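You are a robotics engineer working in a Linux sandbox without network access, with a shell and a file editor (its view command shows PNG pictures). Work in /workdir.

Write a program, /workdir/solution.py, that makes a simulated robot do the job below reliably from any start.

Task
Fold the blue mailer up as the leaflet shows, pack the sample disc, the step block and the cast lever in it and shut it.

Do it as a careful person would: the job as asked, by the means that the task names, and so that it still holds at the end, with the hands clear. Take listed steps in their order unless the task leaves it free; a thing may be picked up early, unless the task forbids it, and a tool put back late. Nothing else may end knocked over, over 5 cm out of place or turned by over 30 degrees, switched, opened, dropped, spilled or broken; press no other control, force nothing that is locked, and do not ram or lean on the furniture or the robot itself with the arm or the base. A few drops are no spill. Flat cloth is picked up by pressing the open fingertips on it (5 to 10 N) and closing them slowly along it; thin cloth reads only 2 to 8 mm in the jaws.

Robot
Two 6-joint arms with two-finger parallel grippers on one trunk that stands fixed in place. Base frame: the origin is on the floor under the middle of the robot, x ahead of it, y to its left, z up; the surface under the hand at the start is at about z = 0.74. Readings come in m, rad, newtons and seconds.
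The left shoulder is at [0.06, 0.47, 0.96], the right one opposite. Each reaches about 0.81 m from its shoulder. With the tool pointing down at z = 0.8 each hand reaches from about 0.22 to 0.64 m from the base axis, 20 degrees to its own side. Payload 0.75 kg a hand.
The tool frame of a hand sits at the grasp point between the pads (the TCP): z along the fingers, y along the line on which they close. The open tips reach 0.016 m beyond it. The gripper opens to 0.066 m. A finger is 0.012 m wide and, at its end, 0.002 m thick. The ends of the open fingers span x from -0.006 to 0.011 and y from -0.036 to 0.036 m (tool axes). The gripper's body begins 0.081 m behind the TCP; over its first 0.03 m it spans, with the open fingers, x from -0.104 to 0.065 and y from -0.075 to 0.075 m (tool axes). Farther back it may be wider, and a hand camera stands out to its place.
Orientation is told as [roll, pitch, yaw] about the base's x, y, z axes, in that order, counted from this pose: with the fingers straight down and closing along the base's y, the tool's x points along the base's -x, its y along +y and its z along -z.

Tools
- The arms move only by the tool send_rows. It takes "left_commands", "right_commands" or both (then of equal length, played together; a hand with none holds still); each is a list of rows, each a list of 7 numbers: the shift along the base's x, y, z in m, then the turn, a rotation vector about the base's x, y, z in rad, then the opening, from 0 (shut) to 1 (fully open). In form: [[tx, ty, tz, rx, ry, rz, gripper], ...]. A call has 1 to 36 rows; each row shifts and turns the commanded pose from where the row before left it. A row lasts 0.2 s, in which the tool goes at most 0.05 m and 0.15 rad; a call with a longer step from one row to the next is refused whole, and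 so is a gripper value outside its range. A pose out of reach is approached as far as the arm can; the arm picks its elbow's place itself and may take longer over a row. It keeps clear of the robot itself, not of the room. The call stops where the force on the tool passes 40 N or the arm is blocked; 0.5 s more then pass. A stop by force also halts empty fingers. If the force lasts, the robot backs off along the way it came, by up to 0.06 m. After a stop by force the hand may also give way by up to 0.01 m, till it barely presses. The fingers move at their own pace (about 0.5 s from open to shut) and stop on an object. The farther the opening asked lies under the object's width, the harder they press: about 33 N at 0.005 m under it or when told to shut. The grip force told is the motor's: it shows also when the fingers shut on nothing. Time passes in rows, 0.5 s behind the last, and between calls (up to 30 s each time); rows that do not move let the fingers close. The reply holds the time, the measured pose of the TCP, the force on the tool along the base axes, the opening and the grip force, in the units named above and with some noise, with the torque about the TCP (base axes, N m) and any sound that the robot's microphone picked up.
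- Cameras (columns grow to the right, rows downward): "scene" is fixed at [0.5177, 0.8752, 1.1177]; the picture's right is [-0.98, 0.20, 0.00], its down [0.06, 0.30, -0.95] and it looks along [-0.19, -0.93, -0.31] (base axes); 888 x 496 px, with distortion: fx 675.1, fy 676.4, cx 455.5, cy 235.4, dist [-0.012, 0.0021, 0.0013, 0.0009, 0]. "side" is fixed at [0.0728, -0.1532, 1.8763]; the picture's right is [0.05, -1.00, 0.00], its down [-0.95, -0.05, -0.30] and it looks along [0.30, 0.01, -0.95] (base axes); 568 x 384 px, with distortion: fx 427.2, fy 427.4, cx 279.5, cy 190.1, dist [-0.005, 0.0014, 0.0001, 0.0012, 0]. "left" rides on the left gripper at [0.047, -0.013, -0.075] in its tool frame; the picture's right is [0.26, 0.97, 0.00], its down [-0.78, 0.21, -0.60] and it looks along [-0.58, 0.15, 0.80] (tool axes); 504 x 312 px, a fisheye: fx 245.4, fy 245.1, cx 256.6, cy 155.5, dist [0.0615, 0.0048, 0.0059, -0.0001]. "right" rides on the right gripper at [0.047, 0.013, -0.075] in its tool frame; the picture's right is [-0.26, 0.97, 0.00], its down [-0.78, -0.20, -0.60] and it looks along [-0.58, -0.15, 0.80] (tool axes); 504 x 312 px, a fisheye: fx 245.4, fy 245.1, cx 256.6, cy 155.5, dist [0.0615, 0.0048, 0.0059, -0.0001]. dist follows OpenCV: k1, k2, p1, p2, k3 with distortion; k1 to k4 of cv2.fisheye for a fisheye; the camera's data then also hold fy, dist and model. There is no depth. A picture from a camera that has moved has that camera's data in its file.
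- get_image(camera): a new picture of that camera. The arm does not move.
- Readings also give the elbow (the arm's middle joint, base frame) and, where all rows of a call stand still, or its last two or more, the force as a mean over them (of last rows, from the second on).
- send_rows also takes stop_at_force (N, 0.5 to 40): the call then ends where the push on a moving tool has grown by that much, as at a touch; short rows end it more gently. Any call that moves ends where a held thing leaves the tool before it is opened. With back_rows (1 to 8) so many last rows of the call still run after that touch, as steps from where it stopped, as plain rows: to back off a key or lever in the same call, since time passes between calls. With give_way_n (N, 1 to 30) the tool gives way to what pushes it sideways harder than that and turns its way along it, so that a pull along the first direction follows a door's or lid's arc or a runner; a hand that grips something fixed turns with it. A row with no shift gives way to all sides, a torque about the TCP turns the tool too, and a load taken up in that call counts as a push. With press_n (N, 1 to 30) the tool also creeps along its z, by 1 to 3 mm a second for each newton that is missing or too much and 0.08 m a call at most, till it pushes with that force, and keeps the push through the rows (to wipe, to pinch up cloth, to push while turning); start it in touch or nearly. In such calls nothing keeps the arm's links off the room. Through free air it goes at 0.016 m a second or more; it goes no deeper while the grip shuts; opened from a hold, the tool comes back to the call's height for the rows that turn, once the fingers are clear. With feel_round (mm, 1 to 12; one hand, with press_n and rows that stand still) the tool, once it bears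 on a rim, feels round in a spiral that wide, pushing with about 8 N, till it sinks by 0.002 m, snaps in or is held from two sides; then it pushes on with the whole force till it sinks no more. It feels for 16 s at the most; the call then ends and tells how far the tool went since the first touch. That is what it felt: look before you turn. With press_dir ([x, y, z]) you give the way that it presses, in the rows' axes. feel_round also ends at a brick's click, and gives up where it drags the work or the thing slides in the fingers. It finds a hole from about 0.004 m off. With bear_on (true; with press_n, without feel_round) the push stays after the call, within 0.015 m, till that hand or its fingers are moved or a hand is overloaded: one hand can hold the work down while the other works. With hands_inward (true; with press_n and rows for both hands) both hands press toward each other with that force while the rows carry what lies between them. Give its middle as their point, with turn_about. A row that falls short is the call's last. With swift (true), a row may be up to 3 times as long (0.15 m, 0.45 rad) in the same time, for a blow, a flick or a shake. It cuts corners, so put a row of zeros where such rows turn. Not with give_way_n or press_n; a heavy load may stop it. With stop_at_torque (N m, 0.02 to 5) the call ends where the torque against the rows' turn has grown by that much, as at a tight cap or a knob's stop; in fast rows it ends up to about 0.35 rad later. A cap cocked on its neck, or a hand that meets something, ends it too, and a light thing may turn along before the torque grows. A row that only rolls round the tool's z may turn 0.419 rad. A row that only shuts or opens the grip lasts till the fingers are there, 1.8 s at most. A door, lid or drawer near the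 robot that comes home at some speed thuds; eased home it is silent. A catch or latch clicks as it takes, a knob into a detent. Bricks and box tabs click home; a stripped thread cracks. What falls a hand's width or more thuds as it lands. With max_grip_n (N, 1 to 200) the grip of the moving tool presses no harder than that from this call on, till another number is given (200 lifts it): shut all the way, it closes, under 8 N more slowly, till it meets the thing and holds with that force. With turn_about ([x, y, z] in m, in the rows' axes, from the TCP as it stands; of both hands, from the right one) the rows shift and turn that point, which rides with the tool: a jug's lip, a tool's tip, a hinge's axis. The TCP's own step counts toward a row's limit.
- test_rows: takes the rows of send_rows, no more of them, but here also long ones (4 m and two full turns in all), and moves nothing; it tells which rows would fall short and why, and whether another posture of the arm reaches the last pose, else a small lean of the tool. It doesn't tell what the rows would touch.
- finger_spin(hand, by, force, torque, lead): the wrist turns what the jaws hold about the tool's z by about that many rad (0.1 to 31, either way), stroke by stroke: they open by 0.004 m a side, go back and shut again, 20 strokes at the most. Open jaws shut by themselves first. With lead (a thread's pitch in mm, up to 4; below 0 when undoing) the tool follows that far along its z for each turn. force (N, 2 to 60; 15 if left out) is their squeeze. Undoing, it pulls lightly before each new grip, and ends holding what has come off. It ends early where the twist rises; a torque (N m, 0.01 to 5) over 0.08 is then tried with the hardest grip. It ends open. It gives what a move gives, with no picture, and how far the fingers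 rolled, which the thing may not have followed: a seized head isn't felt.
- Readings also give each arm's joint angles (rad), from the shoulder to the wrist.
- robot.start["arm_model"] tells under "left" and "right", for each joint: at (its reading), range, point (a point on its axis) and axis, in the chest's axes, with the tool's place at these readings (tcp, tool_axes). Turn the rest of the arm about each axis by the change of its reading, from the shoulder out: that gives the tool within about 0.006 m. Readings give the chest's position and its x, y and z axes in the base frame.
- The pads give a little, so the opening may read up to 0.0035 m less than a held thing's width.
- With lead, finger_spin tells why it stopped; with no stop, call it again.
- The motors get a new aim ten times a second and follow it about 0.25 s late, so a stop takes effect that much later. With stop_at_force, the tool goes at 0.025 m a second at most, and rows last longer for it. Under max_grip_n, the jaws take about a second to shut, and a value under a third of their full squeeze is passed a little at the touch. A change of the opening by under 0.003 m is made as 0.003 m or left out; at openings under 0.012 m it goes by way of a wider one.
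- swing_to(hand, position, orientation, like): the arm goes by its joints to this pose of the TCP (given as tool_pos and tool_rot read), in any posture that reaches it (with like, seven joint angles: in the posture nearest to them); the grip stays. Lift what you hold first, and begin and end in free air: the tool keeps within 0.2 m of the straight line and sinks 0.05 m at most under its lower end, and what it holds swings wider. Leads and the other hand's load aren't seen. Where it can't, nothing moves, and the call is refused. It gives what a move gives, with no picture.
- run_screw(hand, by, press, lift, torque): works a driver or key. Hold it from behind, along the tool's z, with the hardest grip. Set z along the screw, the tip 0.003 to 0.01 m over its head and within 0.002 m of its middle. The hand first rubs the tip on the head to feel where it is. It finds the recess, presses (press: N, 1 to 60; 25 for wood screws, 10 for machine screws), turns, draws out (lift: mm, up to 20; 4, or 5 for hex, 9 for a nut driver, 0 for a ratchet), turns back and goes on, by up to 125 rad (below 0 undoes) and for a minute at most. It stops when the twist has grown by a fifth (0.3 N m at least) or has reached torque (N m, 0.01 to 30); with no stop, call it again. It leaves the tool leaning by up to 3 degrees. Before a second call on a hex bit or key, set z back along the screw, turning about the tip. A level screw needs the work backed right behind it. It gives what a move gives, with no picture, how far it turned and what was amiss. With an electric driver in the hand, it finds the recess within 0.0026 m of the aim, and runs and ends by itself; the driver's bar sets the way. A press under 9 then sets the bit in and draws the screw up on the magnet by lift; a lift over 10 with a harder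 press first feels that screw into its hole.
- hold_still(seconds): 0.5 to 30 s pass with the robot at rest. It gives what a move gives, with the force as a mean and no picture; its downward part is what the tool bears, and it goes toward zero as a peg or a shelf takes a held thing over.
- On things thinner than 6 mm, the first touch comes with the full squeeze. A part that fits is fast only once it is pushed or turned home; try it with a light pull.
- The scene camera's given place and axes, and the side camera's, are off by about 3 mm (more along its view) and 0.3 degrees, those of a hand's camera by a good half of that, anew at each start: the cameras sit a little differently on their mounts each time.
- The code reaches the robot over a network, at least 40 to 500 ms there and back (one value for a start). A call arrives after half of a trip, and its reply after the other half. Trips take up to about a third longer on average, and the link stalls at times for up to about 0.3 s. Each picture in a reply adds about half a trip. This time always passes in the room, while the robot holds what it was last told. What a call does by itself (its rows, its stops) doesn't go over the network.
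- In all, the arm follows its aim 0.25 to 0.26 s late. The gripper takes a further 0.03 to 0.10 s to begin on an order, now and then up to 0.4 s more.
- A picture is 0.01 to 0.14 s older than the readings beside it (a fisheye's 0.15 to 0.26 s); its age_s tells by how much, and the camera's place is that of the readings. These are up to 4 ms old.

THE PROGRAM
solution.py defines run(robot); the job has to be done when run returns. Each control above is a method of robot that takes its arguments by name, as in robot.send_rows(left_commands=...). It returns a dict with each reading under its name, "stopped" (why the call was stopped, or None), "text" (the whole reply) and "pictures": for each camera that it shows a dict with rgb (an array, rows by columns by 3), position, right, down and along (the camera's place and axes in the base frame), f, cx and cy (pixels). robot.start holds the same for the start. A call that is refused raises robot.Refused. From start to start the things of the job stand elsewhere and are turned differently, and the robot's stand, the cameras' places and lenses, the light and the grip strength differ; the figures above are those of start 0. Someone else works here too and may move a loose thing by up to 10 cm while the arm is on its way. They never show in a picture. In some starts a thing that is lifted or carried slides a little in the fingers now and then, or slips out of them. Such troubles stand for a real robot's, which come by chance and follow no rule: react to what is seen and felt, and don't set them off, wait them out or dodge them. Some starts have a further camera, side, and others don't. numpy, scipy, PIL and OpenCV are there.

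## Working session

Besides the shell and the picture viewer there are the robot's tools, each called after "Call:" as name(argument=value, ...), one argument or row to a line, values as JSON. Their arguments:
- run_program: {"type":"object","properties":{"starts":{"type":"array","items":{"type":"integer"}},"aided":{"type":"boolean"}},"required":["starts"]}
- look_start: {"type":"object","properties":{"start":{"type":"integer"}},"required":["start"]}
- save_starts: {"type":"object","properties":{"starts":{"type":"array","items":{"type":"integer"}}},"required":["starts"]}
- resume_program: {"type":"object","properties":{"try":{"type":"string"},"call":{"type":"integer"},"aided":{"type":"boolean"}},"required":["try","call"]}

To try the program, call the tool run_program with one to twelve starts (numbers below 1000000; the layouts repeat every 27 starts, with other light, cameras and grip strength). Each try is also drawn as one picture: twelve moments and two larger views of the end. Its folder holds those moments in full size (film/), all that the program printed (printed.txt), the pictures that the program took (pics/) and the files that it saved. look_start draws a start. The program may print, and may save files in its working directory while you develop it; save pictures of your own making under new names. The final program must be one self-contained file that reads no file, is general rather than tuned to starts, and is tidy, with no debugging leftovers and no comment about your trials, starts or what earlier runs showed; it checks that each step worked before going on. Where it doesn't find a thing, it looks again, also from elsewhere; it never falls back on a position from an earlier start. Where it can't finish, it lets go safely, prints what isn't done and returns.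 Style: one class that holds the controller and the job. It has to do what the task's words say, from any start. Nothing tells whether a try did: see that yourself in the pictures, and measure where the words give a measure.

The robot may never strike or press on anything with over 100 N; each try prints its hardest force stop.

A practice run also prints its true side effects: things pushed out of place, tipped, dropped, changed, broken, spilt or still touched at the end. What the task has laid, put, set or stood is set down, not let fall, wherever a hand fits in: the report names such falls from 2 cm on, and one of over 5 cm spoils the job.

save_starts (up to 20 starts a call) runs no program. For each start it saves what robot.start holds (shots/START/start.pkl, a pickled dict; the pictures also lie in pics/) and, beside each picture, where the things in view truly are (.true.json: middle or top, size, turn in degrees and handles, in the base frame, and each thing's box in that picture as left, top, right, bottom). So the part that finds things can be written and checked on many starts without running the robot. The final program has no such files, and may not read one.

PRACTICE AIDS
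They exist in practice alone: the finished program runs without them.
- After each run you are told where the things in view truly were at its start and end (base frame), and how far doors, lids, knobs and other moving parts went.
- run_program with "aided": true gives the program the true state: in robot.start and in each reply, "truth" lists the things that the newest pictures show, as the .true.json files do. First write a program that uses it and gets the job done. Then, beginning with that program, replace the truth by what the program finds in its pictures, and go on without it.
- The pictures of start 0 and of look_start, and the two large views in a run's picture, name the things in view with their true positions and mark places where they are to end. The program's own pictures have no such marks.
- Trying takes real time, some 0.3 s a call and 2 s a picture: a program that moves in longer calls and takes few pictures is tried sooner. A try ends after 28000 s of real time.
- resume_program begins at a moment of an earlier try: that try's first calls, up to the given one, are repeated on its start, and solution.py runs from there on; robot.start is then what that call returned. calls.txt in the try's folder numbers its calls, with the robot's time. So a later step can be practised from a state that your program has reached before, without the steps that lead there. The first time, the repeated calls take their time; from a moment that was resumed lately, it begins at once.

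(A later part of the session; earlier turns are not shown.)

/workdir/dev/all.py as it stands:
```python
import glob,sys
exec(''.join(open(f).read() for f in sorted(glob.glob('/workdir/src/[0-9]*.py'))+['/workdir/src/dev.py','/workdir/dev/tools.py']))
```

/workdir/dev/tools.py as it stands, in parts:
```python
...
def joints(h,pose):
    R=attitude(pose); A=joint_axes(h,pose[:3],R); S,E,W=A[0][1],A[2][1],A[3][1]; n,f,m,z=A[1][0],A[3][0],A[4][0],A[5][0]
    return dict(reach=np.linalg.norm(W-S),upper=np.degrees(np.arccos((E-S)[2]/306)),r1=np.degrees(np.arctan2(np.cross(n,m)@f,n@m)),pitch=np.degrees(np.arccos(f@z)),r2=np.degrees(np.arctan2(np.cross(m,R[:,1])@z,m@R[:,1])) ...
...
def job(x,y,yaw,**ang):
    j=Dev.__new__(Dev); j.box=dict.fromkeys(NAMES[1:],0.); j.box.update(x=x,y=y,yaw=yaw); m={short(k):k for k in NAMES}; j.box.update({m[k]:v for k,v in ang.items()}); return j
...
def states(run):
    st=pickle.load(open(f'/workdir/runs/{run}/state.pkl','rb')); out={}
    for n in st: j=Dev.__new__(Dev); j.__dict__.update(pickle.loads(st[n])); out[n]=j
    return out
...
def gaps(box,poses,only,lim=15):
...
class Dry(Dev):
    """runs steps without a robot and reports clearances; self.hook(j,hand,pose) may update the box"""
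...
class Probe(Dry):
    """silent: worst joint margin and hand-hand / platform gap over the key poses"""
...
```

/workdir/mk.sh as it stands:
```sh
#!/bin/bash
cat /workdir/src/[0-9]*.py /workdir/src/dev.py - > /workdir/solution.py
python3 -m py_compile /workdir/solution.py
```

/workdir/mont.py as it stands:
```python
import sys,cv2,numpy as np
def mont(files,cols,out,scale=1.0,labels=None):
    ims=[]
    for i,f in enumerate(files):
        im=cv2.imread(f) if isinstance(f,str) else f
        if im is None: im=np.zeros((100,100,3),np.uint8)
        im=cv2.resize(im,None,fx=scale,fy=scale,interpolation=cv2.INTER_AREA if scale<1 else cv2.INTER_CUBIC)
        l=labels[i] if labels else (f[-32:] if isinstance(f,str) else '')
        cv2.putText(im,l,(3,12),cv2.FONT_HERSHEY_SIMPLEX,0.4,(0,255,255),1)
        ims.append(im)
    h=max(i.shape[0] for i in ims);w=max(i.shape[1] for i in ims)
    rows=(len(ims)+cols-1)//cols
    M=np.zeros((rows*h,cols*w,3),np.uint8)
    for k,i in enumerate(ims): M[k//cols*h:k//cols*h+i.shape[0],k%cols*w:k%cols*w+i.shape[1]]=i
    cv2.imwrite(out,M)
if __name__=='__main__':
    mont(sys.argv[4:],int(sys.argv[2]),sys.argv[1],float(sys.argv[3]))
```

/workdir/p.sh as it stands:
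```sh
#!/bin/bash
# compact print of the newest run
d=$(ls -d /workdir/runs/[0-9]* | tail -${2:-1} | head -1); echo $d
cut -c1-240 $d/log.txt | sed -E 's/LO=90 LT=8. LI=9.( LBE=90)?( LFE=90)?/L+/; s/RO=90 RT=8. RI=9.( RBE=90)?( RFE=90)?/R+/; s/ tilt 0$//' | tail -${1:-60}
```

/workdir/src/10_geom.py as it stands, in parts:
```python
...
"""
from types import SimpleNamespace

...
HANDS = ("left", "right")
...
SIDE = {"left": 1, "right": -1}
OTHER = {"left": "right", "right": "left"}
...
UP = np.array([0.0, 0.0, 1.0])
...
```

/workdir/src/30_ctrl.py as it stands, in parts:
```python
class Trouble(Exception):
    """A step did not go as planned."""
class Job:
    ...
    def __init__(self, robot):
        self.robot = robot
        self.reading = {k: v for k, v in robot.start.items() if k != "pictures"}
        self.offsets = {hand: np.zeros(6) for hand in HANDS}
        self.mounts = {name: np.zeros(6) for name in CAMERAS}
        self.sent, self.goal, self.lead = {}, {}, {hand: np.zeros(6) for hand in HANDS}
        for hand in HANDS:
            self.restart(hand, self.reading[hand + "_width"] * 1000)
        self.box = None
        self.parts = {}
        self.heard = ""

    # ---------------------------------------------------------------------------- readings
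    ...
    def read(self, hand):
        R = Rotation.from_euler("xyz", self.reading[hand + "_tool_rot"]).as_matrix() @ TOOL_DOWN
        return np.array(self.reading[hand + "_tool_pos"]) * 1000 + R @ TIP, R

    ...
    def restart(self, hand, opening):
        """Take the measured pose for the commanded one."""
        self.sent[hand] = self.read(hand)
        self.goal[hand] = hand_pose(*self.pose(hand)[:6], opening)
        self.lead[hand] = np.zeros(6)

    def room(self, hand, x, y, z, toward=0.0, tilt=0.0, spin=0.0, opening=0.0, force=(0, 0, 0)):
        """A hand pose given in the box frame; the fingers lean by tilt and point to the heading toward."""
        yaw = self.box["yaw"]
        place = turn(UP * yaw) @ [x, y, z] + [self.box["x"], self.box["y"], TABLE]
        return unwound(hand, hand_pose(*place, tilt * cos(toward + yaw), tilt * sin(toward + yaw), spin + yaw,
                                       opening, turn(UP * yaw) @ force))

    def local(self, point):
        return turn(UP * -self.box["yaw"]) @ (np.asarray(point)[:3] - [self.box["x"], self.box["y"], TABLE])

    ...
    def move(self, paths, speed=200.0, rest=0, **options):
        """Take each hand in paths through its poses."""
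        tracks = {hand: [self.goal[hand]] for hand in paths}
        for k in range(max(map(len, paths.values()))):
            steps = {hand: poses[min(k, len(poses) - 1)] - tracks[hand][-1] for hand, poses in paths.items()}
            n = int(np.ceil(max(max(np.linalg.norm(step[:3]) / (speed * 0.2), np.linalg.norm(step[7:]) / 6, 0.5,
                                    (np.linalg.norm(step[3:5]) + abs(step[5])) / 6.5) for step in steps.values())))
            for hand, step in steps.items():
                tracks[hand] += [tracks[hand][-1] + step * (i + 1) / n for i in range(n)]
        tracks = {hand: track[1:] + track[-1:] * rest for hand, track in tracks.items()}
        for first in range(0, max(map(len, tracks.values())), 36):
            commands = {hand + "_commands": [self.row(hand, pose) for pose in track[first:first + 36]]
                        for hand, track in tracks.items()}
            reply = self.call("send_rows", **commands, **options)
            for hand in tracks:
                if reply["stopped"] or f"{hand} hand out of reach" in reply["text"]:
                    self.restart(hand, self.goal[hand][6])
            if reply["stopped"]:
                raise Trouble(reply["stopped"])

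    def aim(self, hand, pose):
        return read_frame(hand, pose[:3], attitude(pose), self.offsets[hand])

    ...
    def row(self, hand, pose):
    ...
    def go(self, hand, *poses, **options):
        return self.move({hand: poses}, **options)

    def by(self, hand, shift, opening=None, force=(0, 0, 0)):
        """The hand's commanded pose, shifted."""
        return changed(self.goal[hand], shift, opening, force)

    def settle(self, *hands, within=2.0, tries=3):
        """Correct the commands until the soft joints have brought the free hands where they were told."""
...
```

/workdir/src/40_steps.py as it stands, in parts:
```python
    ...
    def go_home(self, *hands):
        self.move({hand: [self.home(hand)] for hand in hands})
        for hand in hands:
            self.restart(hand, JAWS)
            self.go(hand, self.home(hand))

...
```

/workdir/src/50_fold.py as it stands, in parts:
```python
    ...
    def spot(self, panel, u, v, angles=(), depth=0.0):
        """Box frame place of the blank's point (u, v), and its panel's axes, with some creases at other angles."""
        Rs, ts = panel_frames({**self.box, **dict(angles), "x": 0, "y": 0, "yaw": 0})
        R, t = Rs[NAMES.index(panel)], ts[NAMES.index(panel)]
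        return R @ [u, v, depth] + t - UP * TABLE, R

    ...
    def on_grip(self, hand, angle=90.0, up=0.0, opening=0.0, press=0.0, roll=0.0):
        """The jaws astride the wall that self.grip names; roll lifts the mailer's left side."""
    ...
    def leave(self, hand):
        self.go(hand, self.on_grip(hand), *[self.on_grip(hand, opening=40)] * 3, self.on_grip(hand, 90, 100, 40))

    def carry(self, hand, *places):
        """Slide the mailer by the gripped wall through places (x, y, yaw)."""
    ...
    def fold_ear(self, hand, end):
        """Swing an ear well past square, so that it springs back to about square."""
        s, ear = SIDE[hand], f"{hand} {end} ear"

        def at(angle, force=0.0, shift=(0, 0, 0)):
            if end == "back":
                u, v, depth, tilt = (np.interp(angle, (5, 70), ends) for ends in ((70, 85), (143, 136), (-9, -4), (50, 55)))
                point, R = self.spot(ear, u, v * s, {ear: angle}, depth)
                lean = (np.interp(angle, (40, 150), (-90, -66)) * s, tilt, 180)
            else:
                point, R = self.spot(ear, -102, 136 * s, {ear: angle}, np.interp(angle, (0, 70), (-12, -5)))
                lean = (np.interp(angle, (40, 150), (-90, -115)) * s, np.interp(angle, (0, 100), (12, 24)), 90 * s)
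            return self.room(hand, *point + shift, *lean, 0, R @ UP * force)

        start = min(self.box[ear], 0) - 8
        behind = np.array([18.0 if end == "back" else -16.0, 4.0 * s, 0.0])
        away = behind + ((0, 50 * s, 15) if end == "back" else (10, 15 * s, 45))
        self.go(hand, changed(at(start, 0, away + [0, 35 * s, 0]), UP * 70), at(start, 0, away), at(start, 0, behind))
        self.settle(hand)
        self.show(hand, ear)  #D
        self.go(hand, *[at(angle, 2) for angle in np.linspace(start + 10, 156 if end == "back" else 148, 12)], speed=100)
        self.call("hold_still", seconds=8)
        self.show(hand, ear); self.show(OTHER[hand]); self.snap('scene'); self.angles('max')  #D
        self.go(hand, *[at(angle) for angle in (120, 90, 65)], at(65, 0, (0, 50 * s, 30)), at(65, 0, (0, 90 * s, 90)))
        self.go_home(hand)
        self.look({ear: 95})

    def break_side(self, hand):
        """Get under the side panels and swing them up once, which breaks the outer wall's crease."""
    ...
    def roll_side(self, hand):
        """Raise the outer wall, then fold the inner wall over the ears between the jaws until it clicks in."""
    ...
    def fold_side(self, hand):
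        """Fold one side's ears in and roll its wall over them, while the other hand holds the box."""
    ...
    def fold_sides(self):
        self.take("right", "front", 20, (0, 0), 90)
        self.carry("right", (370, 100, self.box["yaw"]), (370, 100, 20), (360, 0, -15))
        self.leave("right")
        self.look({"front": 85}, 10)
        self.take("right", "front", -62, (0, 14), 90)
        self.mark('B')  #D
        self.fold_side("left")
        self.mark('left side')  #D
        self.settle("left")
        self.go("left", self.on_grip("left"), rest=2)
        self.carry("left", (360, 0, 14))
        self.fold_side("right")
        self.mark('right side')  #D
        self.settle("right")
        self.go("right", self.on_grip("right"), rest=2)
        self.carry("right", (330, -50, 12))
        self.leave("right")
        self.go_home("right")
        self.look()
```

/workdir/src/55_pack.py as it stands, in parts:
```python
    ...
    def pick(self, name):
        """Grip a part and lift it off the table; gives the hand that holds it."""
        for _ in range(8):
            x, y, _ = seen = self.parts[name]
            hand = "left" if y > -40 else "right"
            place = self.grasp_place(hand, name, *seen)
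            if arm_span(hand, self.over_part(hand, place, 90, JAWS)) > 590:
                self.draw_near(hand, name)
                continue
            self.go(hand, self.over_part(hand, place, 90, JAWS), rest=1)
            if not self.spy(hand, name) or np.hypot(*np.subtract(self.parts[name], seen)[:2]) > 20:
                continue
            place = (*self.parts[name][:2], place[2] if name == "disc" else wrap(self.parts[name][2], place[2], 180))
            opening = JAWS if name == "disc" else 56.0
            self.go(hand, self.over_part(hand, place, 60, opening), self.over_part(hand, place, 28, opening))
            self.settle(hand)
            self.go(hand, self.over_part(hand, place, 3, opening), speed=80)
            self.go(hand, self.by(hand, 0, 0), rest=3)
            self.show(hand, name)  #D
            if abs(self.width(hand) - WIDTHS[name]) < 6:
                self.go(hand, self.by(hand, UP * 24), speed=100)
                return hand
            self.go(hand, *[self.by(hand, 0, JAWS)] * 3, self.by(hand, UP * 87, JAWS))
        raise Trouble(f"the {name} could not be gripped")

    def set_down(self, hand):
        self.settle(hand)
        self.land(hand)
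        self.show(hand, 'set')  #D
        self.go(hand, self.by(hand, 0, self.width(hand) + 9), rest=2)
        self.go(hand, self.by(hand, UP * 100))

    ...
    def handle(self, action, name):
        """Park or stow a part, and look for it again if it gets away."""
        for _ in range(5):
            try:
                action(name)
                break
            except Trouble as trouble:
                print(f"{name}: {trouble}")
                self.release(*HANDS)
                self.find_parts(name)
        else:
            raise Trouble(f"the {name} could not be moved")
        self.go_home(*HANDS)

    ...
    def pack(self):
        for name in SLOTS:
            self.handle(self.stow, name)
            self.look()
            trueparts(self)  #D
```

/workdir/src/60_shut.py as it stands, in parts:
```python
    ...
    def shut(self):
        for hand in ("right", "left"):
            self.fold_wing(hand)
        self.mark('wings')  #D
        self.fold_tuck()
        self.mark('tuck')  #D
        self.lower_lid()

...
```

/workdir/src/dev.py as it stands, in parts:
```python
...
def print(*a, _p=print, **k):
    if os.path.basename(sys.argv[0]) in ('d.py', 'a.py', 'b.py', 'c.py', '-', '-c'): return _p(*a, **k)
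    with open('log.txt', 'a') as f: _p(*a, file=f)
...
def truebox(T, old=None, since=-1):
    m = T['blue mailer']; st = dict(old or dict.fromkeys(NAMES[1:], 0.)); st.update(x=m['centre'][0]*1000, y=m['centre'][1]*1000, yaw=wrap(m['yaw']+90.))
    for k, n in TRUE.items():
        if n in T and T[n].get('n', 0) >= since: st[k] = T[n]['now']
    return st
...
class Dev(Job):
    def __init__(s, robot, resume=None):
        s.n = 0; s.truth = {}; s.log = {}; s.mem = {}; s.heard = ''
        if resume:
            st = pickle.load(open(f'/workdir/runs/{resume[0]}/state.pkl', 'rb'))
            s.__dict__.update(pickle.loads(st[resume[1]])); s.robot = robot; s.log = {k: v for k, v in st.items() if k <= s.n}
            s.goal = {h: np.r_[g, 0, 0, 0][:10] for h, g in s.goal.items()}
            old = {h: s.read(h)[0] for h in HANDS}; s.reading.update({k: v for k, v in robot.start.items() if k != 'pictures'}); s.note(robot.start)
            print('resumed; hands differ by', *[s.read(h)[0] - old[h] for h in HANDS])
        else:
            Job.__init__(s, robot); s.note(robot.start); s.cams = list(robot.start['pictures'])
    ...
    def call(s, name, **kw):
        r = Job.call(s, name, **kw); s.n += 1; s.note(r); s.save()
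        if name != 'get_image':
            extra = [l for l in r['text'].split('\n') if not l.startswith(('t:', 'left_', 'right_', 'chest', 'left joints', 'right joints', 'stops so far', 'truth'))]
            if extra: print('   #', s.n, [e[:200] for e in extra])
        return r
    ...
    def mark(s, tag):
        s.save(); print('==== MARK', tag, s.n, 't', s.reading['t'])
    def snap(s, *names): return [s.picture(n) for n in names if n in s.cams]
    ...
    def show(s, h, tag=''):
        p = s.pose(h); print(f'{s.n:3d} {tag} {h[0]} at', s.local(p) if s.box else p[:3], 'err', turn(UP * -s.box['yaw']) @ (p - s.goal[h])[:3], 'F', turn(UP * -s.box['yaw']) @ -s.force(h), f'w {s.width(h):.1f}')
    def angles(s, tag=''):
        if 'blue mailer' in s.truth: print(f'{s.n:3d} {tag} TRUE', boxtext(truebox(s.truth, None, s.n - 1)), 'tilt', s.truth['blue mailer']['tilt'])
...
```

Call:
resume_program(
  try="072_start0",
  call=379,
  aided=true,
)

```text
start 0: the program ran to its end; ended at 557 s after 32 calls; force stops 0; side effects: labbox front is still touched; labbox lid is still touched; labbox left dust is still touched; labbox left back ear is still touched; picture: runs/074_start0/film.png
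truly, at the start (base frame, m): blue mailer middle [0.281, 0.065, 0.741], turned -86.0 degrees; sample disc middle [0.59, 0.192, 0.748], turned -117.0 degrees; blue mailer inside top [0.285, 0.065, 0.743], turned -86.0 degrees; step block middle [0.525, 0.305, 0.748], turned -134.0 degrees; cast lever middle [0.506, -0.288, 0.748], turned 172.0 degrees; blue mailer left lid wing middle [0.463, 0.191, 0.741], turned to 0.0 degrees (shut 90.0, open 0.0); blue mailer left back ear middle [0.366, 0.194, 0.741], turned to 0.0 degrees (shut 90.0, open 0.0); blue mailer right wall top middle [0.294, -0.106, 0.741], turned to 0.0 degrees (shut 90.0, open 0.0); blue mailer right inner wall middle [0.297, -0.143, 0.741], turned to 0.0 degrees (shut 90.0, open 0.0); blue mailer left inner wall middle [0.266, 0.272, 0.741], turned to 0.0 degrees (shut 90.0, open 0.0); blue mailer right outer wall middle [0.291, -0.068, 0.741], turned to 0.0 degrees (shut 90.0, open 0.0); blue mailer left wall top middle [0.268, 0.235, 0.741], turned to 0.0 degrees (shut 90.0, open 0.0); blue mailer right back ear middle [0.385, -0.051, 0.741], turned to 0.0 degrees (shut 90.0, open 0.0); blue mailer left outer wall middle [0.271, 0.197, 0.741], turned to 0.0 degrees (shut 90.0, open 0.0); blue mailer right front ear middle [0.196, -0.065, 0.741], turned to -0.0 degrees (shut 90.0, open 0.0); blue mailer lid middle [0.471, 0.079, 0.741], turned to -0.0 degrees (shut 90.0, open 0.0)
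truly, at the end (base frame, m): blue mailer middle [0.348, 0.001, 0.744], turned -102.0 degrees; sample disc middle [0.328, 0.439, 0.748], turned 59.0 degrees; blue mailer inside top [0.352, 0.0, 0.746], turned -102.0 degrees; step block middle [0.425, 0.438, 0.748], turned 1.0 degrees; cast lever middle [0.419, -0.44, 0.748], turned -1.0 degrees; blue mailer left back ear middle [0.413, 0.11, 0.776], turned to 19.6 degrees (shut 90.0, open 0.0); blue mailer left outer wall middle [0.375, 0.131, 0.744], turned to -6.1 degrees (shut 90.0, open 0.0); blue mailer front wall middle [0.288, 0.012, 0.778], turned to 90.5 degrees (shut 90.0, open 0.0); blue mailer right front ear middle [0.255, -0.104, 0.774], turned to -18.6 degrees (shut 90.0, open 0.0); blue mailer left wall top middle [0.383, 0.168, 0.742], turned to 2.7 degrees (shut 90.0, open 0.0); blue mailer left front ear middle [0.333, 0.094, 0.78], turned to 101.9 degrees (shut 90.0, open 0.0); blue mailer left lid wing middle [0.388, 0.104, 0.87], turned to 10.9 degrees (shut 90.0, open 0.0); blue mailer left inner wall middle [0.391, 0.204, 0.742], turned to 1.7 degrees (shut 90.0, open 0.0); blue mailer right outer wall middle [0.321, -0.129, 0.742], turned to 2.0 degrees (shut 90.0, open 0.0); blue mailer right lid wing middle [0.347, -0.118, 0.864], turned to 0.7 degrees (shut 90.0, open 0.0); blue mailer lid middle [0.37, -0.007, 0.867], turned to -7.3 degrees (shut 90.0, open 0.0)
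truly, parts that move: blue mailer left lid wing turns from 90 (shut) to 0 (open) degrees: 0 at the start, 0 to 10.9 on the way, 10.9 at the end; blue mailer left back ear turns from 90 (shut) to 0 (open) degrees: 0 at the start, -47.9 to 19.6 on the way, 19.6 at the end; blue mailer right wall top turns from 90 (shut) to 0 (open) degrees: 0 at the start, 0 to 0 on the way, -0 at the end; blue mailer right inner wall turns from 90 (shut) to 0 (open) degrees: 0 at the start, -0.1 to 0 on the way, -0.1 at the end; blue mailer left inner wall turns from 90 (shut) to 0 (open) degrees: 0 at the start, 0 to 1.7 on the way, 1.7 at the end; blue mailer right outer wall turns from 90 (shut) to 0 (open) degrees: 0 at the start, 0 to 2 on the way, 2 at the end; blue mailer left wall top turns from 90 (shut) to 0 (open) degrees: 0 at the start, 0 to 2.7 on the way, 2.7 at the end; blue mailer right back ear turns from 90 (shut) to 0 (open) degrees: 0 at the start, -38.3 to 0 on the way, -38.3 at the end
```

```bash
cd /workdir; ./p.sh
```

```text
/workdir/runs/074_start0
resumed; hands differ by [-0.3  0.3  0.2] [-0.1 -0.   0.1]
385 -36 l at [ 96.  127.4  12.4] err [-0.6 -1.2  1.2] F [-5.   0.8  2.4] w 0.0
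387  TRUE (354,-5,-15.0) front=90 lid=-5 LBE=-18 LFE=102 RFE=-19
388 -20 l at [ 81.9 130.8  12.8] err [-4.1 -6.2  2. ] F [-4.8  0.6  2.1] w 0.0
390  TRUE (354,-5,-15.0) front=90 lid=-5 LBE=-6 LFE=102 RFE=-19
391 -5 l at [ 69.8 134.7  12.1] err [-4.5 -7.3  1.8] F [-4.7  0.6  3.3] w 0.0
393  TRUE (354,-5,-15.0) front=90 lid=-5 LBE=6 LFE=102 RFE=-19
394 10 l at [ 59.  138.5  14.5] err [-2.3 -4.8  3.4] F [-6.8  0.8  3.8] w 0.0
396  TRUE (352,-3,-14.0) front=91 lid=-5 LBE=8 LFE=102 RFE=-19 tilt 1
397 25 l at [ 52.7 140.6  18.1] err [4.3 0.9 4.1] F [-6.8 -2.8  3.9] w 0.0
399  TRUE (350,-1,-13.0) front=92 lid=-5 LBE=9 LFE=102 RFE=-19 tilt 3
400 40 l at [ 44.8 138.8  23.7] err [7.5 5.9 6.6] F [-6.7 -3.7  1.3] w 0.0
402  TRUE (348,1,-11.0) front=92 lid=-5 LBE=11 LFE=102 RFE=-19 tilt 2
403 55 l at [ 41.5 136.6  27.3] err [12.7 12.9  7.1] F [-8.6 -4.4  1.6] w 0.0
405  TRUE (347,2,-11.0) front=92 lid=-5 LO=-2 LBE=12 LFE=102 RFE=-19 tilt 3
406 70 l at [ 39.8 129.3  32.3] err [16.3 16.5  8.8] F [-9.2 -5.2  2.3] w 0.0
408  TRUE (346,3,-10.0) front=92 lid=-5 LO=-3 LT=2 LBE=15 LFE=102 RO=2 RFE=-19 tilt 2
409 90 l at [ 42.1 123.9  33.8] err [22.5 24.9 10.4] F [ -6.1 -11.2   0.8] w 0.0
411  TRUE (348,1,-12.0) front=90 lid=-7 LO=-6 LT=3 LI=2 LBE=20 LFE=102 LW=11 RO=2 RFE=-19 tilt 2
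```

```bash
cd /workdir; cat > /tmp/d.py <<'EOF'
exec(open('/workdir/dev/all.py').read())
S=states('074_start0')
for n in range(387,412,3):
    j=S[n]; T=j.truth; j.box=truebox(T,j.box)
    print(n,[(k,T[k]['n'],T[k]['now']) for k in ('back wall','lid','left back ear')], j.local(np.array(T['lid']['pivot'])*1000), j.local(np.array(T['left back ear']['centre'])*1000))
EOF
python3 /tmp/d.py; python3 -c "
from mont import mont
import cv2
mont([cv2.imread(f'runs/074_start0/p{n}_scene.png')[90:420,300:620] for n in (387,390,393,396,402)],5,'v/a.png')"
```

```text
387 [('back wall', 384, 94.2), ('lid', 387, -5.0), ('left back ear', 387, -18.2)] [46.6  0.1 69. ] [ 63.9 120.7  36. ]
390 [('back wall', 384, 94.2), ('lid', 390, -5.0), ('left back ear', 390, -5.5)] [45.6 -0.2 69. ] [ 57.4 122.   35. ]
393 [('back wall', 384, 94.2), ('lid', 393, -5.0), ('left back ear', 393, 5.8)] [45.6 -0.2 69. ] [ 52.3 121.7  33. ]
396 [('back wall', 384, 94.2), ('lid', 396, -5.0), ('left back ear', 396, 7.9)] [44.1  0.7 70. ] [ 48.8 122.4  35. ]
399 [('back wall', 384, 94.2), ('lid', 399, -5.0), ('left back ear', 399, 8.9)] [42.9  0.7 73. ] [ 47.6 122.9  38. ]
402 [('back wall', 384, 94.2), ('lid', 402, -5.0), ('left back ear', 402, 11.4)] [43.9 -0.6 73. ] [ 48.7 121.5  37. ]
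405 [('back wall', 384, 94.2), ('lid', 405, -4.9), ('left back ear', 405, 11.7)] [38.8 -0.6 73. ] [ 44.6 121.7  38. ]
408 [('back wall', 384, 94.2), ('lid', 408, -5.3), ('left back ear', 408, 14.9)] [37.8 -1.5 72. ] [ 44.7 120.6  38. ]
411 [('back wall', 384, 94.2), ('lid', 411, -7.3), ('left back ear', 411, 19.6)] [37.3 -2.3 69. ] [ 40.9 120.1  36. ]
```

View /workdir/v/a.png

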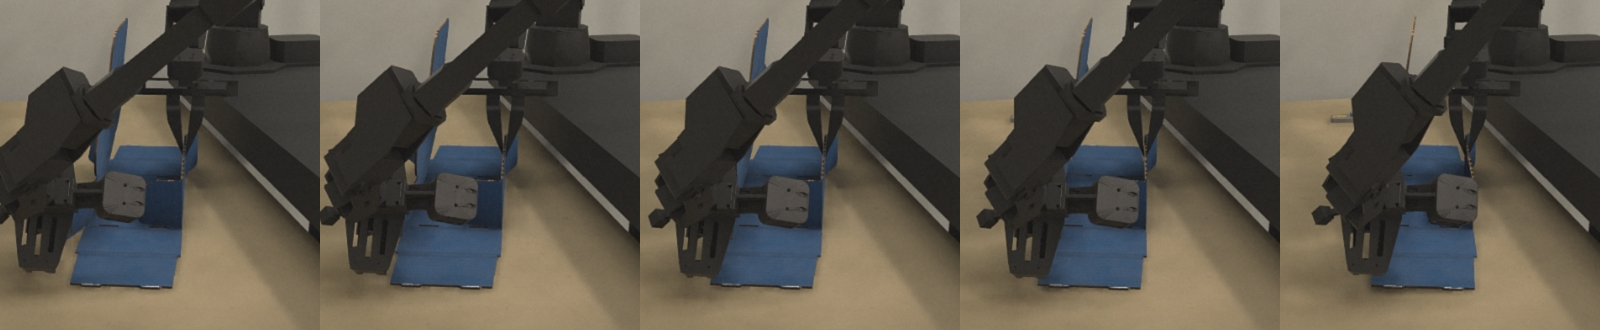

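```bash
cd /workdir; cat > /tmp/d.py <<'EOF'
exec(open('/workdir/dev/all.py').read())
def ev(th,u,v,dep,tow,tilt,spin,verbose=False):
    w={}
    for back,lid in ((90,-22),(98,-3)):
        j=job(354,-5,-15,front=90,back=back,lid=lid,LBE=th+10,RBE=-38,LFE=100,RFE=-17); j.grip=("front", -62, (0, 14), 90)
        p,R=j.spot('left back ear',u,v,{'left back ear':th,'back':90},dep)
        P=j.room('left',*p,tow,tilt,spin)
        for k,g in gaps(j.box,{'left':P,'right':j.on_grip('right')},'left',16).items():
            if k not in('f/LBE','f/table','f/LO','f/base','f/LFE'): w[k]=min(g,w.get(k,99))
    q=joints('left',P)
    return min([16,*w.values()]),w,q
for th,u,tows in ((-35,68,(-128,)),(-10,67,(-128,)),(5,67,(-125,)),(18,69,(-112,)),(35,76,(-95,-105)),(60,84,(-85,-95)),(90,85,(-70,-85)),(125,85,(-66,-80)),(156,85,(-60,-70))):
    res=[]
    for tow in tows:
      for tilt in (42,46,50,54,58):
        for rel in (-90,-60,-30,0,30):
            g,w,q=ev(th,u,147 if th<30 else 138,-5,tow,tilt,tow+rel); res.append((round(g),tow,tilt,rel))
    print(th,[max(r for r in res if r[3]==rel) for rel in (-90,-60,-30,0,30)])
EOF
python3 /tmp/d.py
```

```text
-35 [(10, -128, 46, -90), (16, -128, 46, -60), (16, -128, 50, -30), (11, -128, 54, 0), (16, -128, 54, 30)]
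-10 [(8, -128, 50, -90), (9, -128, 50, -60), (16, -128, 50, -30), (7, -128, 54, 0), (16, -128, 54, 30)]
5 [(8, -125, 50, -90), (8, -125, 50, -60), (14, -125, 42, -30), (5, -125, 58, 0), (8, -125, 58, 30)]
18 [(11, -112, 46, -90), (9, -112, 50, -60), (8, -112, 46, -30), (8, -112, 50, 0), (6, -112, 54, 30)]
35 [(9, -95, 54, -90), (11, -95, 54, -60), (15, -95, 54, -30), (12, -95, 58, 0), (13, -95, 58, 30)]
60 [(7, -85, 54, -90), (8, -85, 58, -60), (16, -85, 58, -30), (12, -85, 58, 0), (16, -85, 58, 30)]
90 [(16, -70, 50, -90), (9, -70, 58, -60), (10, -70, 58, -30), (14, -70, 58, 0), (3, -70, 58, 30)]
125 [(15, -66, 54, -90), (-5, -66, 58, -60), (-8, -66, 58, -30), (9, -66, 58, 0), (-16, -66, 58, 30)]
156 [(7, -60, 58, -90), (-14, -60, 58, -60), (-19, -60, 58, -30), (-3, -60, 58, 0), (-25, -70, 42, 30)]
```

```bash
cd /workdir; python3 - <<'EOF'
p='/workdir/src/50_fold.py'; s=open(p).read()
a=s.index("                u, v, depth, tilt = (np.interp"); b=s.index("            else:\n                point, R = self.spot(ear, -102")
s=s[:a]+'''                u, v, tilt = (np.interp(angle, (12, 70), ends) for ends in ((66.5, 85), (145, 136), (49, 55)))
                point, R = self.spot(ear, u, v * s, {ear: angle, "back": 90}, -5)
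                toward = np.interp(angle, (12, 45, 150), (-125, -92, -64))
                lean = (toward * s, tilt, (toward - 90) * s)
'''+s[b:]
s=s.replace('''        behind = np.array([18.0 if end == "back" else -16.0, 4.0 * s, 0.0])
        away = behind + ((0, 50 * s, 15) if end == "back" else (10, 15 * s, 45))''','''        behind = np.array([18.0, 0.0, 3.0] if end == "back" else [-16.0, 4.0 * s, 0.0])
        away = behind + ((30, 40 * s, 15) if end == "back" else (10, 15 * s, 45))''')
open(p,'w').write(s)
EOF
cat > /tmp/d.py <<'EOF'
exec(open('/workdir/dev/all.py').read())
Dry.mark=Dry.restart=Dry.rebase=lambda *a:None
def look(s,e=(),astray=0): s.box.update(e)
Dry.look=look
j=Dry(354,-5,-15,front=90,back=92,lid=-5,LBE=-38,RBE=-38,LFE=100,RFE=-17); j.lim=8
j.grip=("front", -62, (0, 14), 90); j.goal['right']=j.on_grip('right')
j.fold_ear('left','back')
j=Dry(360,0,14,front=90,back=90,lid=-15,LBE=90,RBE=-38,LFE=90,RFE=100,LO=90,LT=82,LI=98); j.lim=8
j.grip=("left", -14, (10, 0), 0); j.goal['left']=j.on_grip('left')
j.fold_ear('right','back')
EOF
python3 /tmp/d.py 2>&1 | cut -c1-130 | sed -E 's/ f\/(L|R)(BE|O):-?[0-9]+//g; s/ f\/table:[0-9]+//' | grep -v '^[lr] \[.*\] *$'
./mk.sh <<'EOF'
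def run(robot):
    j=Dev(robot,('072_start0',379))
    try:
        j.fold_ear('left','back'); j.mark('ears')
        if j.truth['left back ear']['now']<60: return
        j.break_side('left'); j.mark('broken'); g=j.grip; j.roll_side('left'); j.mark('rolled')
    except Trouble as t: print('TROUBLE',t); j.snap('scene','side'); j.angles()
EOF
```

```text
l [149 201  94]  !R648 !u89 
l [149 166  24]  !R653 !u95 
l [119 126   9]  !R646 !u96 
l [ 95 133   6]  !R607 !u97
l [ 82 141   6]  !u85
l [ 67 145   6]  !u80
l [24 78 25]  f/LFE:7
l [31 68 25]  f/LFE:3
l [40 60 25]  f/LFE:3
l [23 79 25]  f/LFE:5
r [ 149 -201   94]  !R646 !u89 
r [ 149 -166   24]  !R651 !u95 
r [ 119 -126    9]  !R644 !u96 
r [  95 -133    6]  !R605 !u94
r [  82 -141    6]  !u84
r [  67 -145    6]  !u79
r [  52 -144    8]  rail/RW:7
r [ 24 -78  25]  f/RFE:7
r [ 31 -68  25]  f/RFE:3
r [ 40 -60  25]  f/RFE:3
r [ 23 -79  25]  f/RFE:5
```

Call:
resume_program(
  try="072_start0",
  call=379,
  aided=true,
)

```text
start 0: the program ran to its end; ended at 571 s after 13 calls; force stops 0; side effects: labbox front is still touched; picture: runs/075_start0/film.png
truly, at the start (base frame, m): blue mailer middle [0.281, 0.065, 0.741], turned -86.0 degrees; sample disc middle [0.59, 0.192, 0.748], turned -117.0 degrees; blue mailer inside top [0.285, 0.065, 0.743], turned -86.0 degrees; step block middle [0.525, 0.305, 0.748], turned -134.0 degrees; cast lever middle [0.506, -0.288, 0.748], turned 172.0 degrees; blue mailer left lid wing middle [0.463, 0.191, 0.741], turned to 0.0 degrees (shut 90.0, open 0.0); blue mailer left back ear middle [0.366, 0.194, 0.741], turned to 0.0 degrees (shut 90.0, open 0.0); blue mailer right wall top middle [0.294, -0.106, 0.741], turned to 0.0 degrees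 (shut 90.0, open 0.0); blue mailer right inner wall middle [0.297, -0.143, 0.741], turned to 0.0 degrees (shut 90.0, open 0.0); blue mailer left inner wall middle [0.266, 0.272, 0.741], turned to 0.0 degrees (shut 90.0, open 0.0); blue mailer right outer wall middle [0.291, -0.068, 0.741], turned to 0.0 degrees (shut 90.0, open 0.0); blue mailer left wall top middle [0.268, 0.235, 0.741], turned to 0.0 degrees (shut 90.0, open 0.0); blue mailer right back ear middle [0.385, -0.051, 0.741], turned to 0.0 degrees (shut 90.0, open 0.0); blue mailer left outer wall middle [0.271, 0.197, 0.741], turned to 0.0 degrees (shut 90.0, open 0.0); blue mailer right front ear middle [0.196, -0.065, 0.741], turned to -0.0 degrees (shut 90.0, open 0.0); blue mailer lid middle [0.471, 0.079, 0.741], turned to -0.0 degrees (shut 90.0, open 0.0)
truly, at the end (base frame, m): blue mailer middle [0.354, -0.005, 0.742], turned -105.0 degrees; sample disc middle [0.328, 0.439, 0.748], turned 59.0 degrees; blue mailer inside top [0.358, -0.006, 0.743], turned -105.0 degrees; step block middle [0.425, 0.438, 0.748], turned 1.0 degrees; cast lever middle [0.419, -0.44, 0.748], turned -1.0 degrees; blue mailer right front ear middle [0.254, -0.103, 0.775], turned to -18.6 degrees (shut 90.0, open 0.0); blue mailer front wall middle [0.295, 0.011, 0.776], turned to 89.9 degrees (shut 90.0, open 0.0); blue mailer right outer wall middle [0.319, -0.133, 0.742], turned to 0.1 degrees (shut 90.0, open 0.0); blue mailer back wall middle [0.412, -0.021, 0.776], turned to 92.1 degrees (shut 90.0, open 0.0); blue mailer right wall top middle [0.309, -0.17, 0.742], turned to -0.0 degrees (shut 90.0, open 0.0); blue mailer right lid wing middle [0.384, -0.13, 0.871], turned to 0.7 degrees (shut 90.0, open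 0.0); blue mailer right back ear middle [0.398, -0.138, 0.775], turned to -38.2 degrees (shut 90.0, open 0.0); blue mailer lid middle [0.414, -0.021, 0.87], turned to -4.9 degrees (shut 90.0, open 0.0); blue mailer left front ear middle [0.345, 0.09, 0.775], turned to 101.9 degrees (shut 90.0, open 0.0); blue mailer right inner wall middle [0.299, -0.206, 0.742], turned to -0.1 degrees (shut 90.0, open 0.0); blue mailer tuck flap middle [0.418, -0.023, 0.961], turned to -0.9 degrees (shut 90.0, open 0.0)
truly, parts that move: blue mailer left lid wing turns from 90 (shut) to 0 (open) degrees: 0 at the start, 0 to 0.6 on the way, 0.6 at the end; blue mailer left back ear turns from 90 (shut) to 0 (open) degrees: 0 at the start, -38.3 to 0 on the way, -38.2 at the end; blue mailer right wall top turns from 90 (shut) to 0 (open) degrees: 0 at the start, 0 to 0 on the way, -0 at the end; blue mailer right inner wall turns from 90 (shut) to 0 (open) degrees: 0 at the start, -0.1 to 0 on the way, -0.1 at the end; blue mailer left inner wall turns from 90 (shut) to 0 (open) degrees: 0 at the start, 0 to 0 on the way, -0 at the end; blue mailer right outer wall turns from 90 (shut) to 0 (open) degrees: 0 at the start, 0 to 0.1 on the way, 0.1 at the end; blue mailer left wall top turns from 90 (shut) to 0 (open) degrees: 0 at the start, 0 to 0 on the way, 0 at the end; blue mailer right back ear turns from 90 (shut) to 0 (open) degrees: 0 at the start, -38.3 to 0 on the way, -38.2 at the end
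```

```bash
cd /workdir; ./p.sh
```

```text
/workdir/runs/075_start0
resumed; hands differ by [-0.3  0.3  0.2] [-0.1 -0.   0.1]
   # 381 ['left hand out of reach, approached as far as the arm can: row 1 (row 1: joint 2 at its end (1 is at the shoulder); short by 0.004 m and 0.035 rad)']
381 left back ear l at [111.2 218.  104.8] err [0. 0. 0.] F [ 6.4 -1.   0.1] w 9.2
   # 382 ['left hand out of reach, approached as far as the arm can: row 4 (row 4: joint 2 at its end (1 is at the shoulder); short by 0.02 m and 0.07 rad)']
383 left back ear l at [100.9 181.2  59.2] err [-1.  -0.1 -2.1] F [ 0.   0.7 -1.8] w 0.0
383  r at [-57.  -60.5  48. ] err [0.7 0.5 0.1] F [ 0.5 -0.4 -9.9] w 1.7
384 max TRUE (354,-5,-15.0) front=90 back=92 LBE=-38 RFE=-19
392 look (354,-5,-15.0) front=90 back=92 lid=-5 LBE=95 LFE=102 RBE=-38 RFE=-19
==== MARK ears 392 t 569.9
```

```bash
cd /workdir; python3 - <<'EOF'
p='/workdir/src/50_fold.py'; s=open(p).read()
s=s.replace("toward = np.interp(angle, (12, 45, 150), (-125, -92, -64))","toward = np.interp(angle, (-35, -5, 12, 45, 150), (-98, -122, -122, -92, -64))")
s=s.replace("{ear: angle, \"back\": 90}, -5)","{ear: angle, \"back\": 90}, np.interp(angle, (-35, -5), (-10, -5)))")
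s=s.replace("((30, 40 * s, 15) if end","((8, 45 * s, 15) if end")
open(p,'w').write(s)
EOF
cat > /tmp/d.py <<'EOF'
exec(open('/workdir/dev/all.py').read())
Dry.mark=Dry.restart=Dry.rebase=lambda *a:None
def look(s,e=(),astray=0): s.box.update(e)
Dry.look=look; Dry.heard='click'; tabtext=lambda *a:''
_p=print; print=lambda *a:None
for side in ('left','right'):
  s=SIDE[side]; res=[]
  for x in (325,345):
    for y in (0,35):
      for yaw in (-15,-5,5):
        j=Probe(x,y*s,yaw*s,front=90,back=92,lid=-5,LBE=-38,RBE=-38,LFE=-17,RFE=-17)
        j.grip=("front", -62, (0, 14), 90) if s>0 else ("left", -14, (10, 0), 0); j.go(OTHER[side],j.on_grip(OTHER[side]))
        out=[]
        for t,f in (('fe',lambda:j.fold_ear(side,'front')),('be',lambda:j.fold_ear(side,'back')),('br',lambda:j.break_side(side)),('ro',lambda:j.roll_side(side))):
            j.jm=(99,''); j.cl=(30,''); f(); out.append('%s %.0f%s/%.0f%s'%(t,*j.jm,j.cl[0],j.cl[1][1:] if j.cl[0]<12 else ''))
        _p(side,x,y*s,yaw*s,' | '.join(out))
EOF
python3 /tmp/d.py
```

```text
left 325 0 -15 fe 13lp/30 | be 10lu/30 | br 10rp/30 | ro 6lp/14
left 325 0 -5 fe 9lp/29 | be 14lp/30 | br 11rp/30 | ro -3lp/14
left 325 0 5 fe 6lp/2:f/plat | be 1lr1/7:d405/plat | br 15rp/-5:d405/plat | ro -12lp/14
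left 325 35 -15 fe 11lp/30 | be 12lu/30 | br 13rp/30 | ro 4lp/14
left 325 35 -5 fe 7lp/29 | be 18lp/30 | br 14rp/30 | ro -2lp/14
left 325 35 5 fe 4lp/2:f/plat | be 5lr1/7:d405/plat | br 17rp/-5:d405/plat | ro -11lp/14
left 345 0 -15 fe 15lp/30 | be 6lu/30 | br 11rp/30 | ro 8lp/14
left 345 0 -5 fe 11lp/30 | be 13lp/30 | br 13rp/30 | ro -1lp/14
left 345 0 5 fe 8lp/21 | be 5lr1/27 | br 16rp/15 | ro -10lp/14
left 345 35 -15 fe 13lp/30 | be 9lu/30 | br 15rp/30 | ro 6lp/14
left 345 35 -5 fe 9lp/30 | be 17lp/30 | br 16rp/30 | ro -0lp/14
left 345 35 5 fe 6lp/21 | be 10lr1/27 | br 19rp/15 | ro -9lp/14
right 325 0 15 fe 13rp/30 | be 10ru/30 | br 24lp/30 | ro 6rp/18
right 325 0 5 fe 9rp/29 | be 14rp/30 | br 21lp/30 | ro -3rp/18
right 325 0 -5 fe 6rp/2:f/plat | be 1rr1/7:d405/plat | br 18rp/-5:d405/plat | ro -12rp/18
right 325 -35 15 fe 11rp/30 | be 12ru/30 | br 28lp/30 | ro 4rp/18
right 325 -35 5 fe 7rp/29 | be 18rp/30 | br 25lp/30 | ro -2rp/18
right 325 -35 -5 fe 4rp/2:f/plat | be 5rr1/7:d405/plat | br 21rp/-5:d405/plat | ro -11rp/18
right 345 0 15 fe 15rp/30 | be 6ru/30 | br 24lp/30 | ro 8rp/18
right 345 0 5 fe 11rp/30 | be 13rp/30 | br 22lp/30 | ro -1rp/18
right 345 0 -5 fe 8rp/21 | be 5rr1/27 | br 19rp/15 | ro -10rp/18
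right 345 -35 15 fe 13rp/30 | be 9ru/30 | br 28lp/30 | ro 6rp/18
right 345 -35 5 fe 9rp/30 | be 17rp/30 | br 26lp/30 | ro -0rp/18
right 345 -35 -5 fe 6rp/21 | be 10rr1/27 | br 22rp/15 | ro -9rp/18
```

```bash
cd /workdir; sed -i 's/(370, 100, 20), (360, 0, -15))/(370, 100, 20), (345, 15, -15))/; s/self.carry("left", (360, 0, 14))/self.carry("left", (342, -20, 15))/' src/50_fold.py
./mk.sh <<'EOF'
def run(robot):
    j=Dev(robot,('072_start0',379))
    try:
        j.carry('right',(342,15,-15)); j.go('right',j.on_grip('right',press=7)); j.look()
        j.fold_ear('left','back'); j.mark('ears')
        if j.truth['left back ear']['now']<60: return
        j.break_side('left'); j.mark('broken'); g=j.grip; j.roll_side('left'); j.mark('rolled')
    except Trouble as t: print('TROUBLE',t); j.snap('scene','side'); j.angles()
EOF
```

```text
(no output)
```

Call:
resume_program(
  try="072_start0",
  call=379,
  aided=true,
)

```text
start 0: the program ran to its end; ended at 626 s after 50 calls; force stops 0; side effects: labbox front is still touched; labbox left side is still touched; labbox left inner is still touched; picture: runs/076_start0/film.png
truly, at the start (base frame, m): blue mailer middle [0.281, 0.065, 0.741], turned -86.0 degrees; sample disc middle [0.59, 0.192, 0.748], turned -117.0 degrees; blue mailer inside top [0.285, 0.065, 0.743], turned -86.0 degrees; step block middle [0.525, 0.305, 0.748], turned -134.0 degrees; cast lever middle [0.506, -0.288, 0.748], turned 172.0 degrees; blue mailer left lid wing middle [0.463, 0.191, 0.741], turned to 0.0 degrees (shut 90.0, open 0.0); blue mailer left back ear middle [0.366, 0.194, 0.741], turned to 0.0 degrees (shut 90.0, open 0.0); blue mailer right wall top middle [0.294, -0.106, 0.741], turned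 to 0.0 degrees (shut 90.0, open 0.0); blue mailer right inner wall middle [0.297, -0.143, 0.741], turned to 0.0 degrees (shut 90.0, open 0.0); blue mailer left inner wall middle [0.266, 0.272, 0.741], turned to 0.0 degrees (shut 90.0, open 0.0); blue mailer right outer wall middle [0.291, -0.068, 0.741], turned to 0.0 degrees (shut 90.0, open 0.0); blue mailer left wall top middle [0.268, 0.235, 0.741], turned to 0.0 degrees (shut 90.0, open 0.0); blue mailer right back ear middle [0.385, -0.051, 0.741], turned to 0.0 degrees (shut 90.0, open 0.0); blue mailer left outer wall middle [0.271, 0.197, 0.741], turned to 0.0 degrees (shut 90.0, open 0.0); blue mailer right front ear middle [0.196, -0.065, 0.741], turned to -0.0 degrees (shut 90.0, open 0.0); blue mailer lid middle [0.471, 0.079, 0.741], turned to -0.0 degrees (shut 90.0, open 0.0)
truly, at the end (base frame, m): blue mailer middle [0.335, 0.012, 0.742], turned -107.0 degrees; sample disc middle [0.328, 0.439, 0.748], turned 59.0 degrees; blue mailer inside top [0.339, 0.011, 0.743], turned -107.0 degrees; step block middle [0.425, 0.438, 0.748], turned 1.0 degrees; cast lever middle [0.419, -0.44, 0.748], turned -1.0 degrees; blue mailer left front ear middle [0.33, 0.113, 0.775], turned to 89.6 degrees (shut 90.0, open 0.0); blue mailer left outer wall middle [0.363, 0.107, 0.776], turned to 89.9 degrees (shut 90.0, open 0.0); blue mailer left inner wall middle [0.361, 0.1, 0.779], turned to 109.6 degrees (shut 90.0, open 0.0); blue mailer left wall top middle [0.362, 0.103, 0.812], turned to 69.2 degrees (shut 90.0, open 0.0); blue mailer left back ear middle [0.397, 0.093, 0.777], turned to 89.6 degrees (shut 90.0, open 0.0); blue mailer right front ear middle [0.232, -0.083, 0.775], turned to -18.6 degrees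 (shut 90.0, open 0.0); blue mailer front wall middle [0.276, 0.03, 0.776], turned to 89.7 degrees (shut 90.0, open 0.0); blue mailer right outer wall middle [0.297, -0.115, 0.742], turned to 0.6 degrees (shut 90.0, open 0.0); blue mailer back wall middle [0.396, -0.006, 0.776], turned to 85.5 degrees (shut 90.0, open 0.0); blue mailer right wall top middle [0.286, -0.151, 0.742], turned to 0.5 degrees (shut 90.0, open 0.0); blue mailer left lid wing middle [0.441, 0.098, 0.87], turned to 0.5 degrees (shut 90.0, open 0.0)
truly, parts that move: blue mailer left lid wing turns from 90 (shut) to 0 (open) degrees: 0 at the start, 0 to 0.6 on the way, 0.5 at the end; blue mailer left back ear turns from 90 (shut) to 0 (open) degrees: 0 at the start, -38.7 to 148.4 on the way, 89.6 at the end; blue mailer right wall top turns from 90 (shut) to 0 (open) degrees: 0 at the start, -0.1 to 0.6 on the way, 0.5 at the end; blue mailer right inner wall turns from 90 (shut) to 0 (open) degrees: 0 at the start, -0.1 to 0.4 on the way, 0.4 at the end; blue mailer left inner wall turns from 90 (shut) to 0 (open) degrees: 0 at the start, 0 to 109.6 on the way, 109.6 at the end; blue mailer right outer wall turns from 90 (shut) to 0 (open) degrees: 0 at the start, 0 to 1.9 on the way, 0.6 at the end; blue mailer left wall top turns from 90 (shut) to 0 (open) degrees: 0 at the start, 0 to 95.4 on the way, 69.2 at the end; blue mailer right back ear turns from 90 (shut) to 0 (open) degrees: 0 at the start, -38.3 to 0 on the way, -37.2 at the end
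```

```bash
cd /workdir; ./p.sh
```

```text
/workdir/runs/076_start0
resumed; hands differ by [-0.3  0.3  0.2] [-0.1 -0.   0.1]
385 look (338,13,-15.0) front=90 back=91 lid=-5 LBE=-38 LFE=102 RBE=-38 RFE=-18
390 left back ear l at [121.3 123.1   6.3] err [-1.2  0.8 -3.1] F [0.4 0.6 1.8] w 0.0
392 left back ear l at [43.9 61.9 31.1] err [3.6 2.3 6.2] F [ 1.7 -0.4 -1.7] w 0.0
392  r at [-57.1 -59.1  48.2] err [ 1.  -0.1  0.3] F [  0.9   1.9 -13. ] w 1.7
393 max TRUE (339,14,-16.0) front=90 back=81 lid=-5 LBE=148 LFE=102 RFE=-19
401 look (339,14,-16.0) front=90 back=82 lid=-5 LBE=88 LFE=102 RBE=-38 RFE=-19
==== MARK ears 401 t 582.4
408 lifted TRUE (334,13,-16.0) front=87 back=82 LFE=102 RO=2 RBE=-38 RFE=-19 tilt 5
414 look (334,12,-16.0) front=90 back=83 lid=-5 LO=4 LT=2 LI=2 LBE=88 LFE=102 RBE=-37 RFE=-19
415  l at [ -9.   90.1 151. ] err [-1.   1.2 -2.7] F [ 1.4 -0.4  0.7] w 66.0
416 max TRUE (334,13,-16.0) front=90 back=83 LO=82 LT=7 LI=6 LBE=88 LFE=102 RFE=-19
421 look (334,13,-16.0) front=90 back=83 lid=-5 LO=38 LBE=88 LFE=102 RBE=-37 RFE=-19
==== MARK broken 421 t 607.5
425  l at [-16.3  86.9   8.2] err [-2.3  3.2 -2.3] F [ 2.6 -1.9 -1.7] w 34.0
426 low TRUE (334,13,-16.0) front=90 back=85 LO=89 LT=95 LI=66 LBE=90 LFE=90 RFE=-19
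   # 427 ['stopped in row 3 (left hand): the held thing left the tool; the commanded pose is now the measured one']
TROUBLE stopped in row 3 (left hand): the held thing left the tool; the commanded pose is now the measured one
429  TRUE (335,12,-17.0) front=90 back=86 LO=90 LT=69 LI=110 LBE=90 LFE=90 RFE=-19
```

```bash
cd /workdir; python3 - <<'EOF'
p='/workdir/src/30_ctrl.py'; s=open(p).read()
a=s.index("        for first in range(0, max(map(len, tracks.values())), 36):"); b=s.index("    def aim(")
s=s[:a]+'''        while any(tracks.values()):
            commands = {hand + "_commands": [self.row(hand, pose) for pose in track[:36]] for hand, track in tracks.items()}
            reply = self.call("send_rows", **commands, **options)
            stop, done = reply["stopped"], 36
            if stop and "left the tool" in stop and not self.laden:
                # Card that shifts between the jaws ends a call, too: go on from that row.
                done, count = int(re.search(r"row (\\d+)", reply["text"])[1]), max(map(len, tracks.values()))
                tracks = {hand: tracks.get(hand, [self.goal[hand]] * count) for hand in HANDS}
                tracks = {hand: track + track[-1:] * (done >= count) for hand, track in tracks.items()}
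                self.sent = {hand: self.read(hand) for hand in HANDS}
            elif stop:
                for hand in HANDS:
                    self.restart(hand, self.goal[hand][6])
                raise Trouble(stop)
            for hand in tracks:
                if f"{hand} hand out of reach" in reply["text"]:
                    self.sent[hand] = self.read(hand)
            tracks = {hand: track[done:] for hand, track in tracks.items()}

'''+s[b:]
s=s.replace('''        self.heard = ""
''','''        self.heard, self.laden = "", False
''',1)
open(p,'w').write(s)
p='/workdir/src/10_geom.py'; s=open(p).read()
s=s.replace("from types import","import re\nfrom types import")
open(p,'w').write(s)
p='/workdir/src/55_pack.py'; s=open(p).read()
s=s.replace('''                self.go(hand, self.by(hand, UP * 24), speed=100)''','''                self.laden = True
                self.go(hand, self.by(hand, UP * 24), speed=100)''')
s=s.replace('''        self.show(hand, 'set')  #D
''','''        self.show(hand, 'set')  #D
        self.laden = False
''')
s=s.replace('''                print(f"{name}: {trouble}")
''','''                print(f"{name}: {trouble}")
                self.laden = False
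''')
open(p,'w').write(s)
p='/workdir/src/dev.py'; s=open(p).read()
s=s.replace("s.heard = ''","s.heard = ''; s.laden = False")
open(p,'w').write(s)
EOF
grep -n "^42[5-9]" runs/076_start0/calls.txt | cut -c1-200
./mk.sh <<'EOF'
def run(robot):
    j=Dev(robot,('072_start0',379))
    try:
        j.carry('right',(342,15,-15)); j.go('right',j.on_grip('right',press=7)); j.look()
        j.fold_ear('left','back'); j.mark('ears')
        j.break_side('left'); j.mark('broken'); g=j.grip; j.roll_side('left'); j.mark('rolled')
        j.grip,g=g,j.grip; j.leave('right'); j.go_home('right'); j.grip=g
        self=j
        self.settle("left")
        self.go("left", self.on_grip("left"), rest=2)
        self.carry("left", (342, -20, 15))
        self.fold_side("right")
        self.mark('right side')  #D
        self.settle("right")
        self.go("right", self.on_grip("right"), rest=2)
        self.carry("right", (330, -50, 12))
        self.leave("right")
        self.go_home("right")
        self.look(); j.mark('C')
        j.pack(); j.mark('packed'); j.shut(); j.mark('shut')
    except Trouble as t: print('TROUBLE',t); j.snap('scene','side'); j.angles()
EOF
```

```text
425:425 623.8 s send_rows
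426:426 623.9 s get_image
427:427 626.1 s send_rows
428:428 626.1 s get_image
429:429 626.4 s get_image
```

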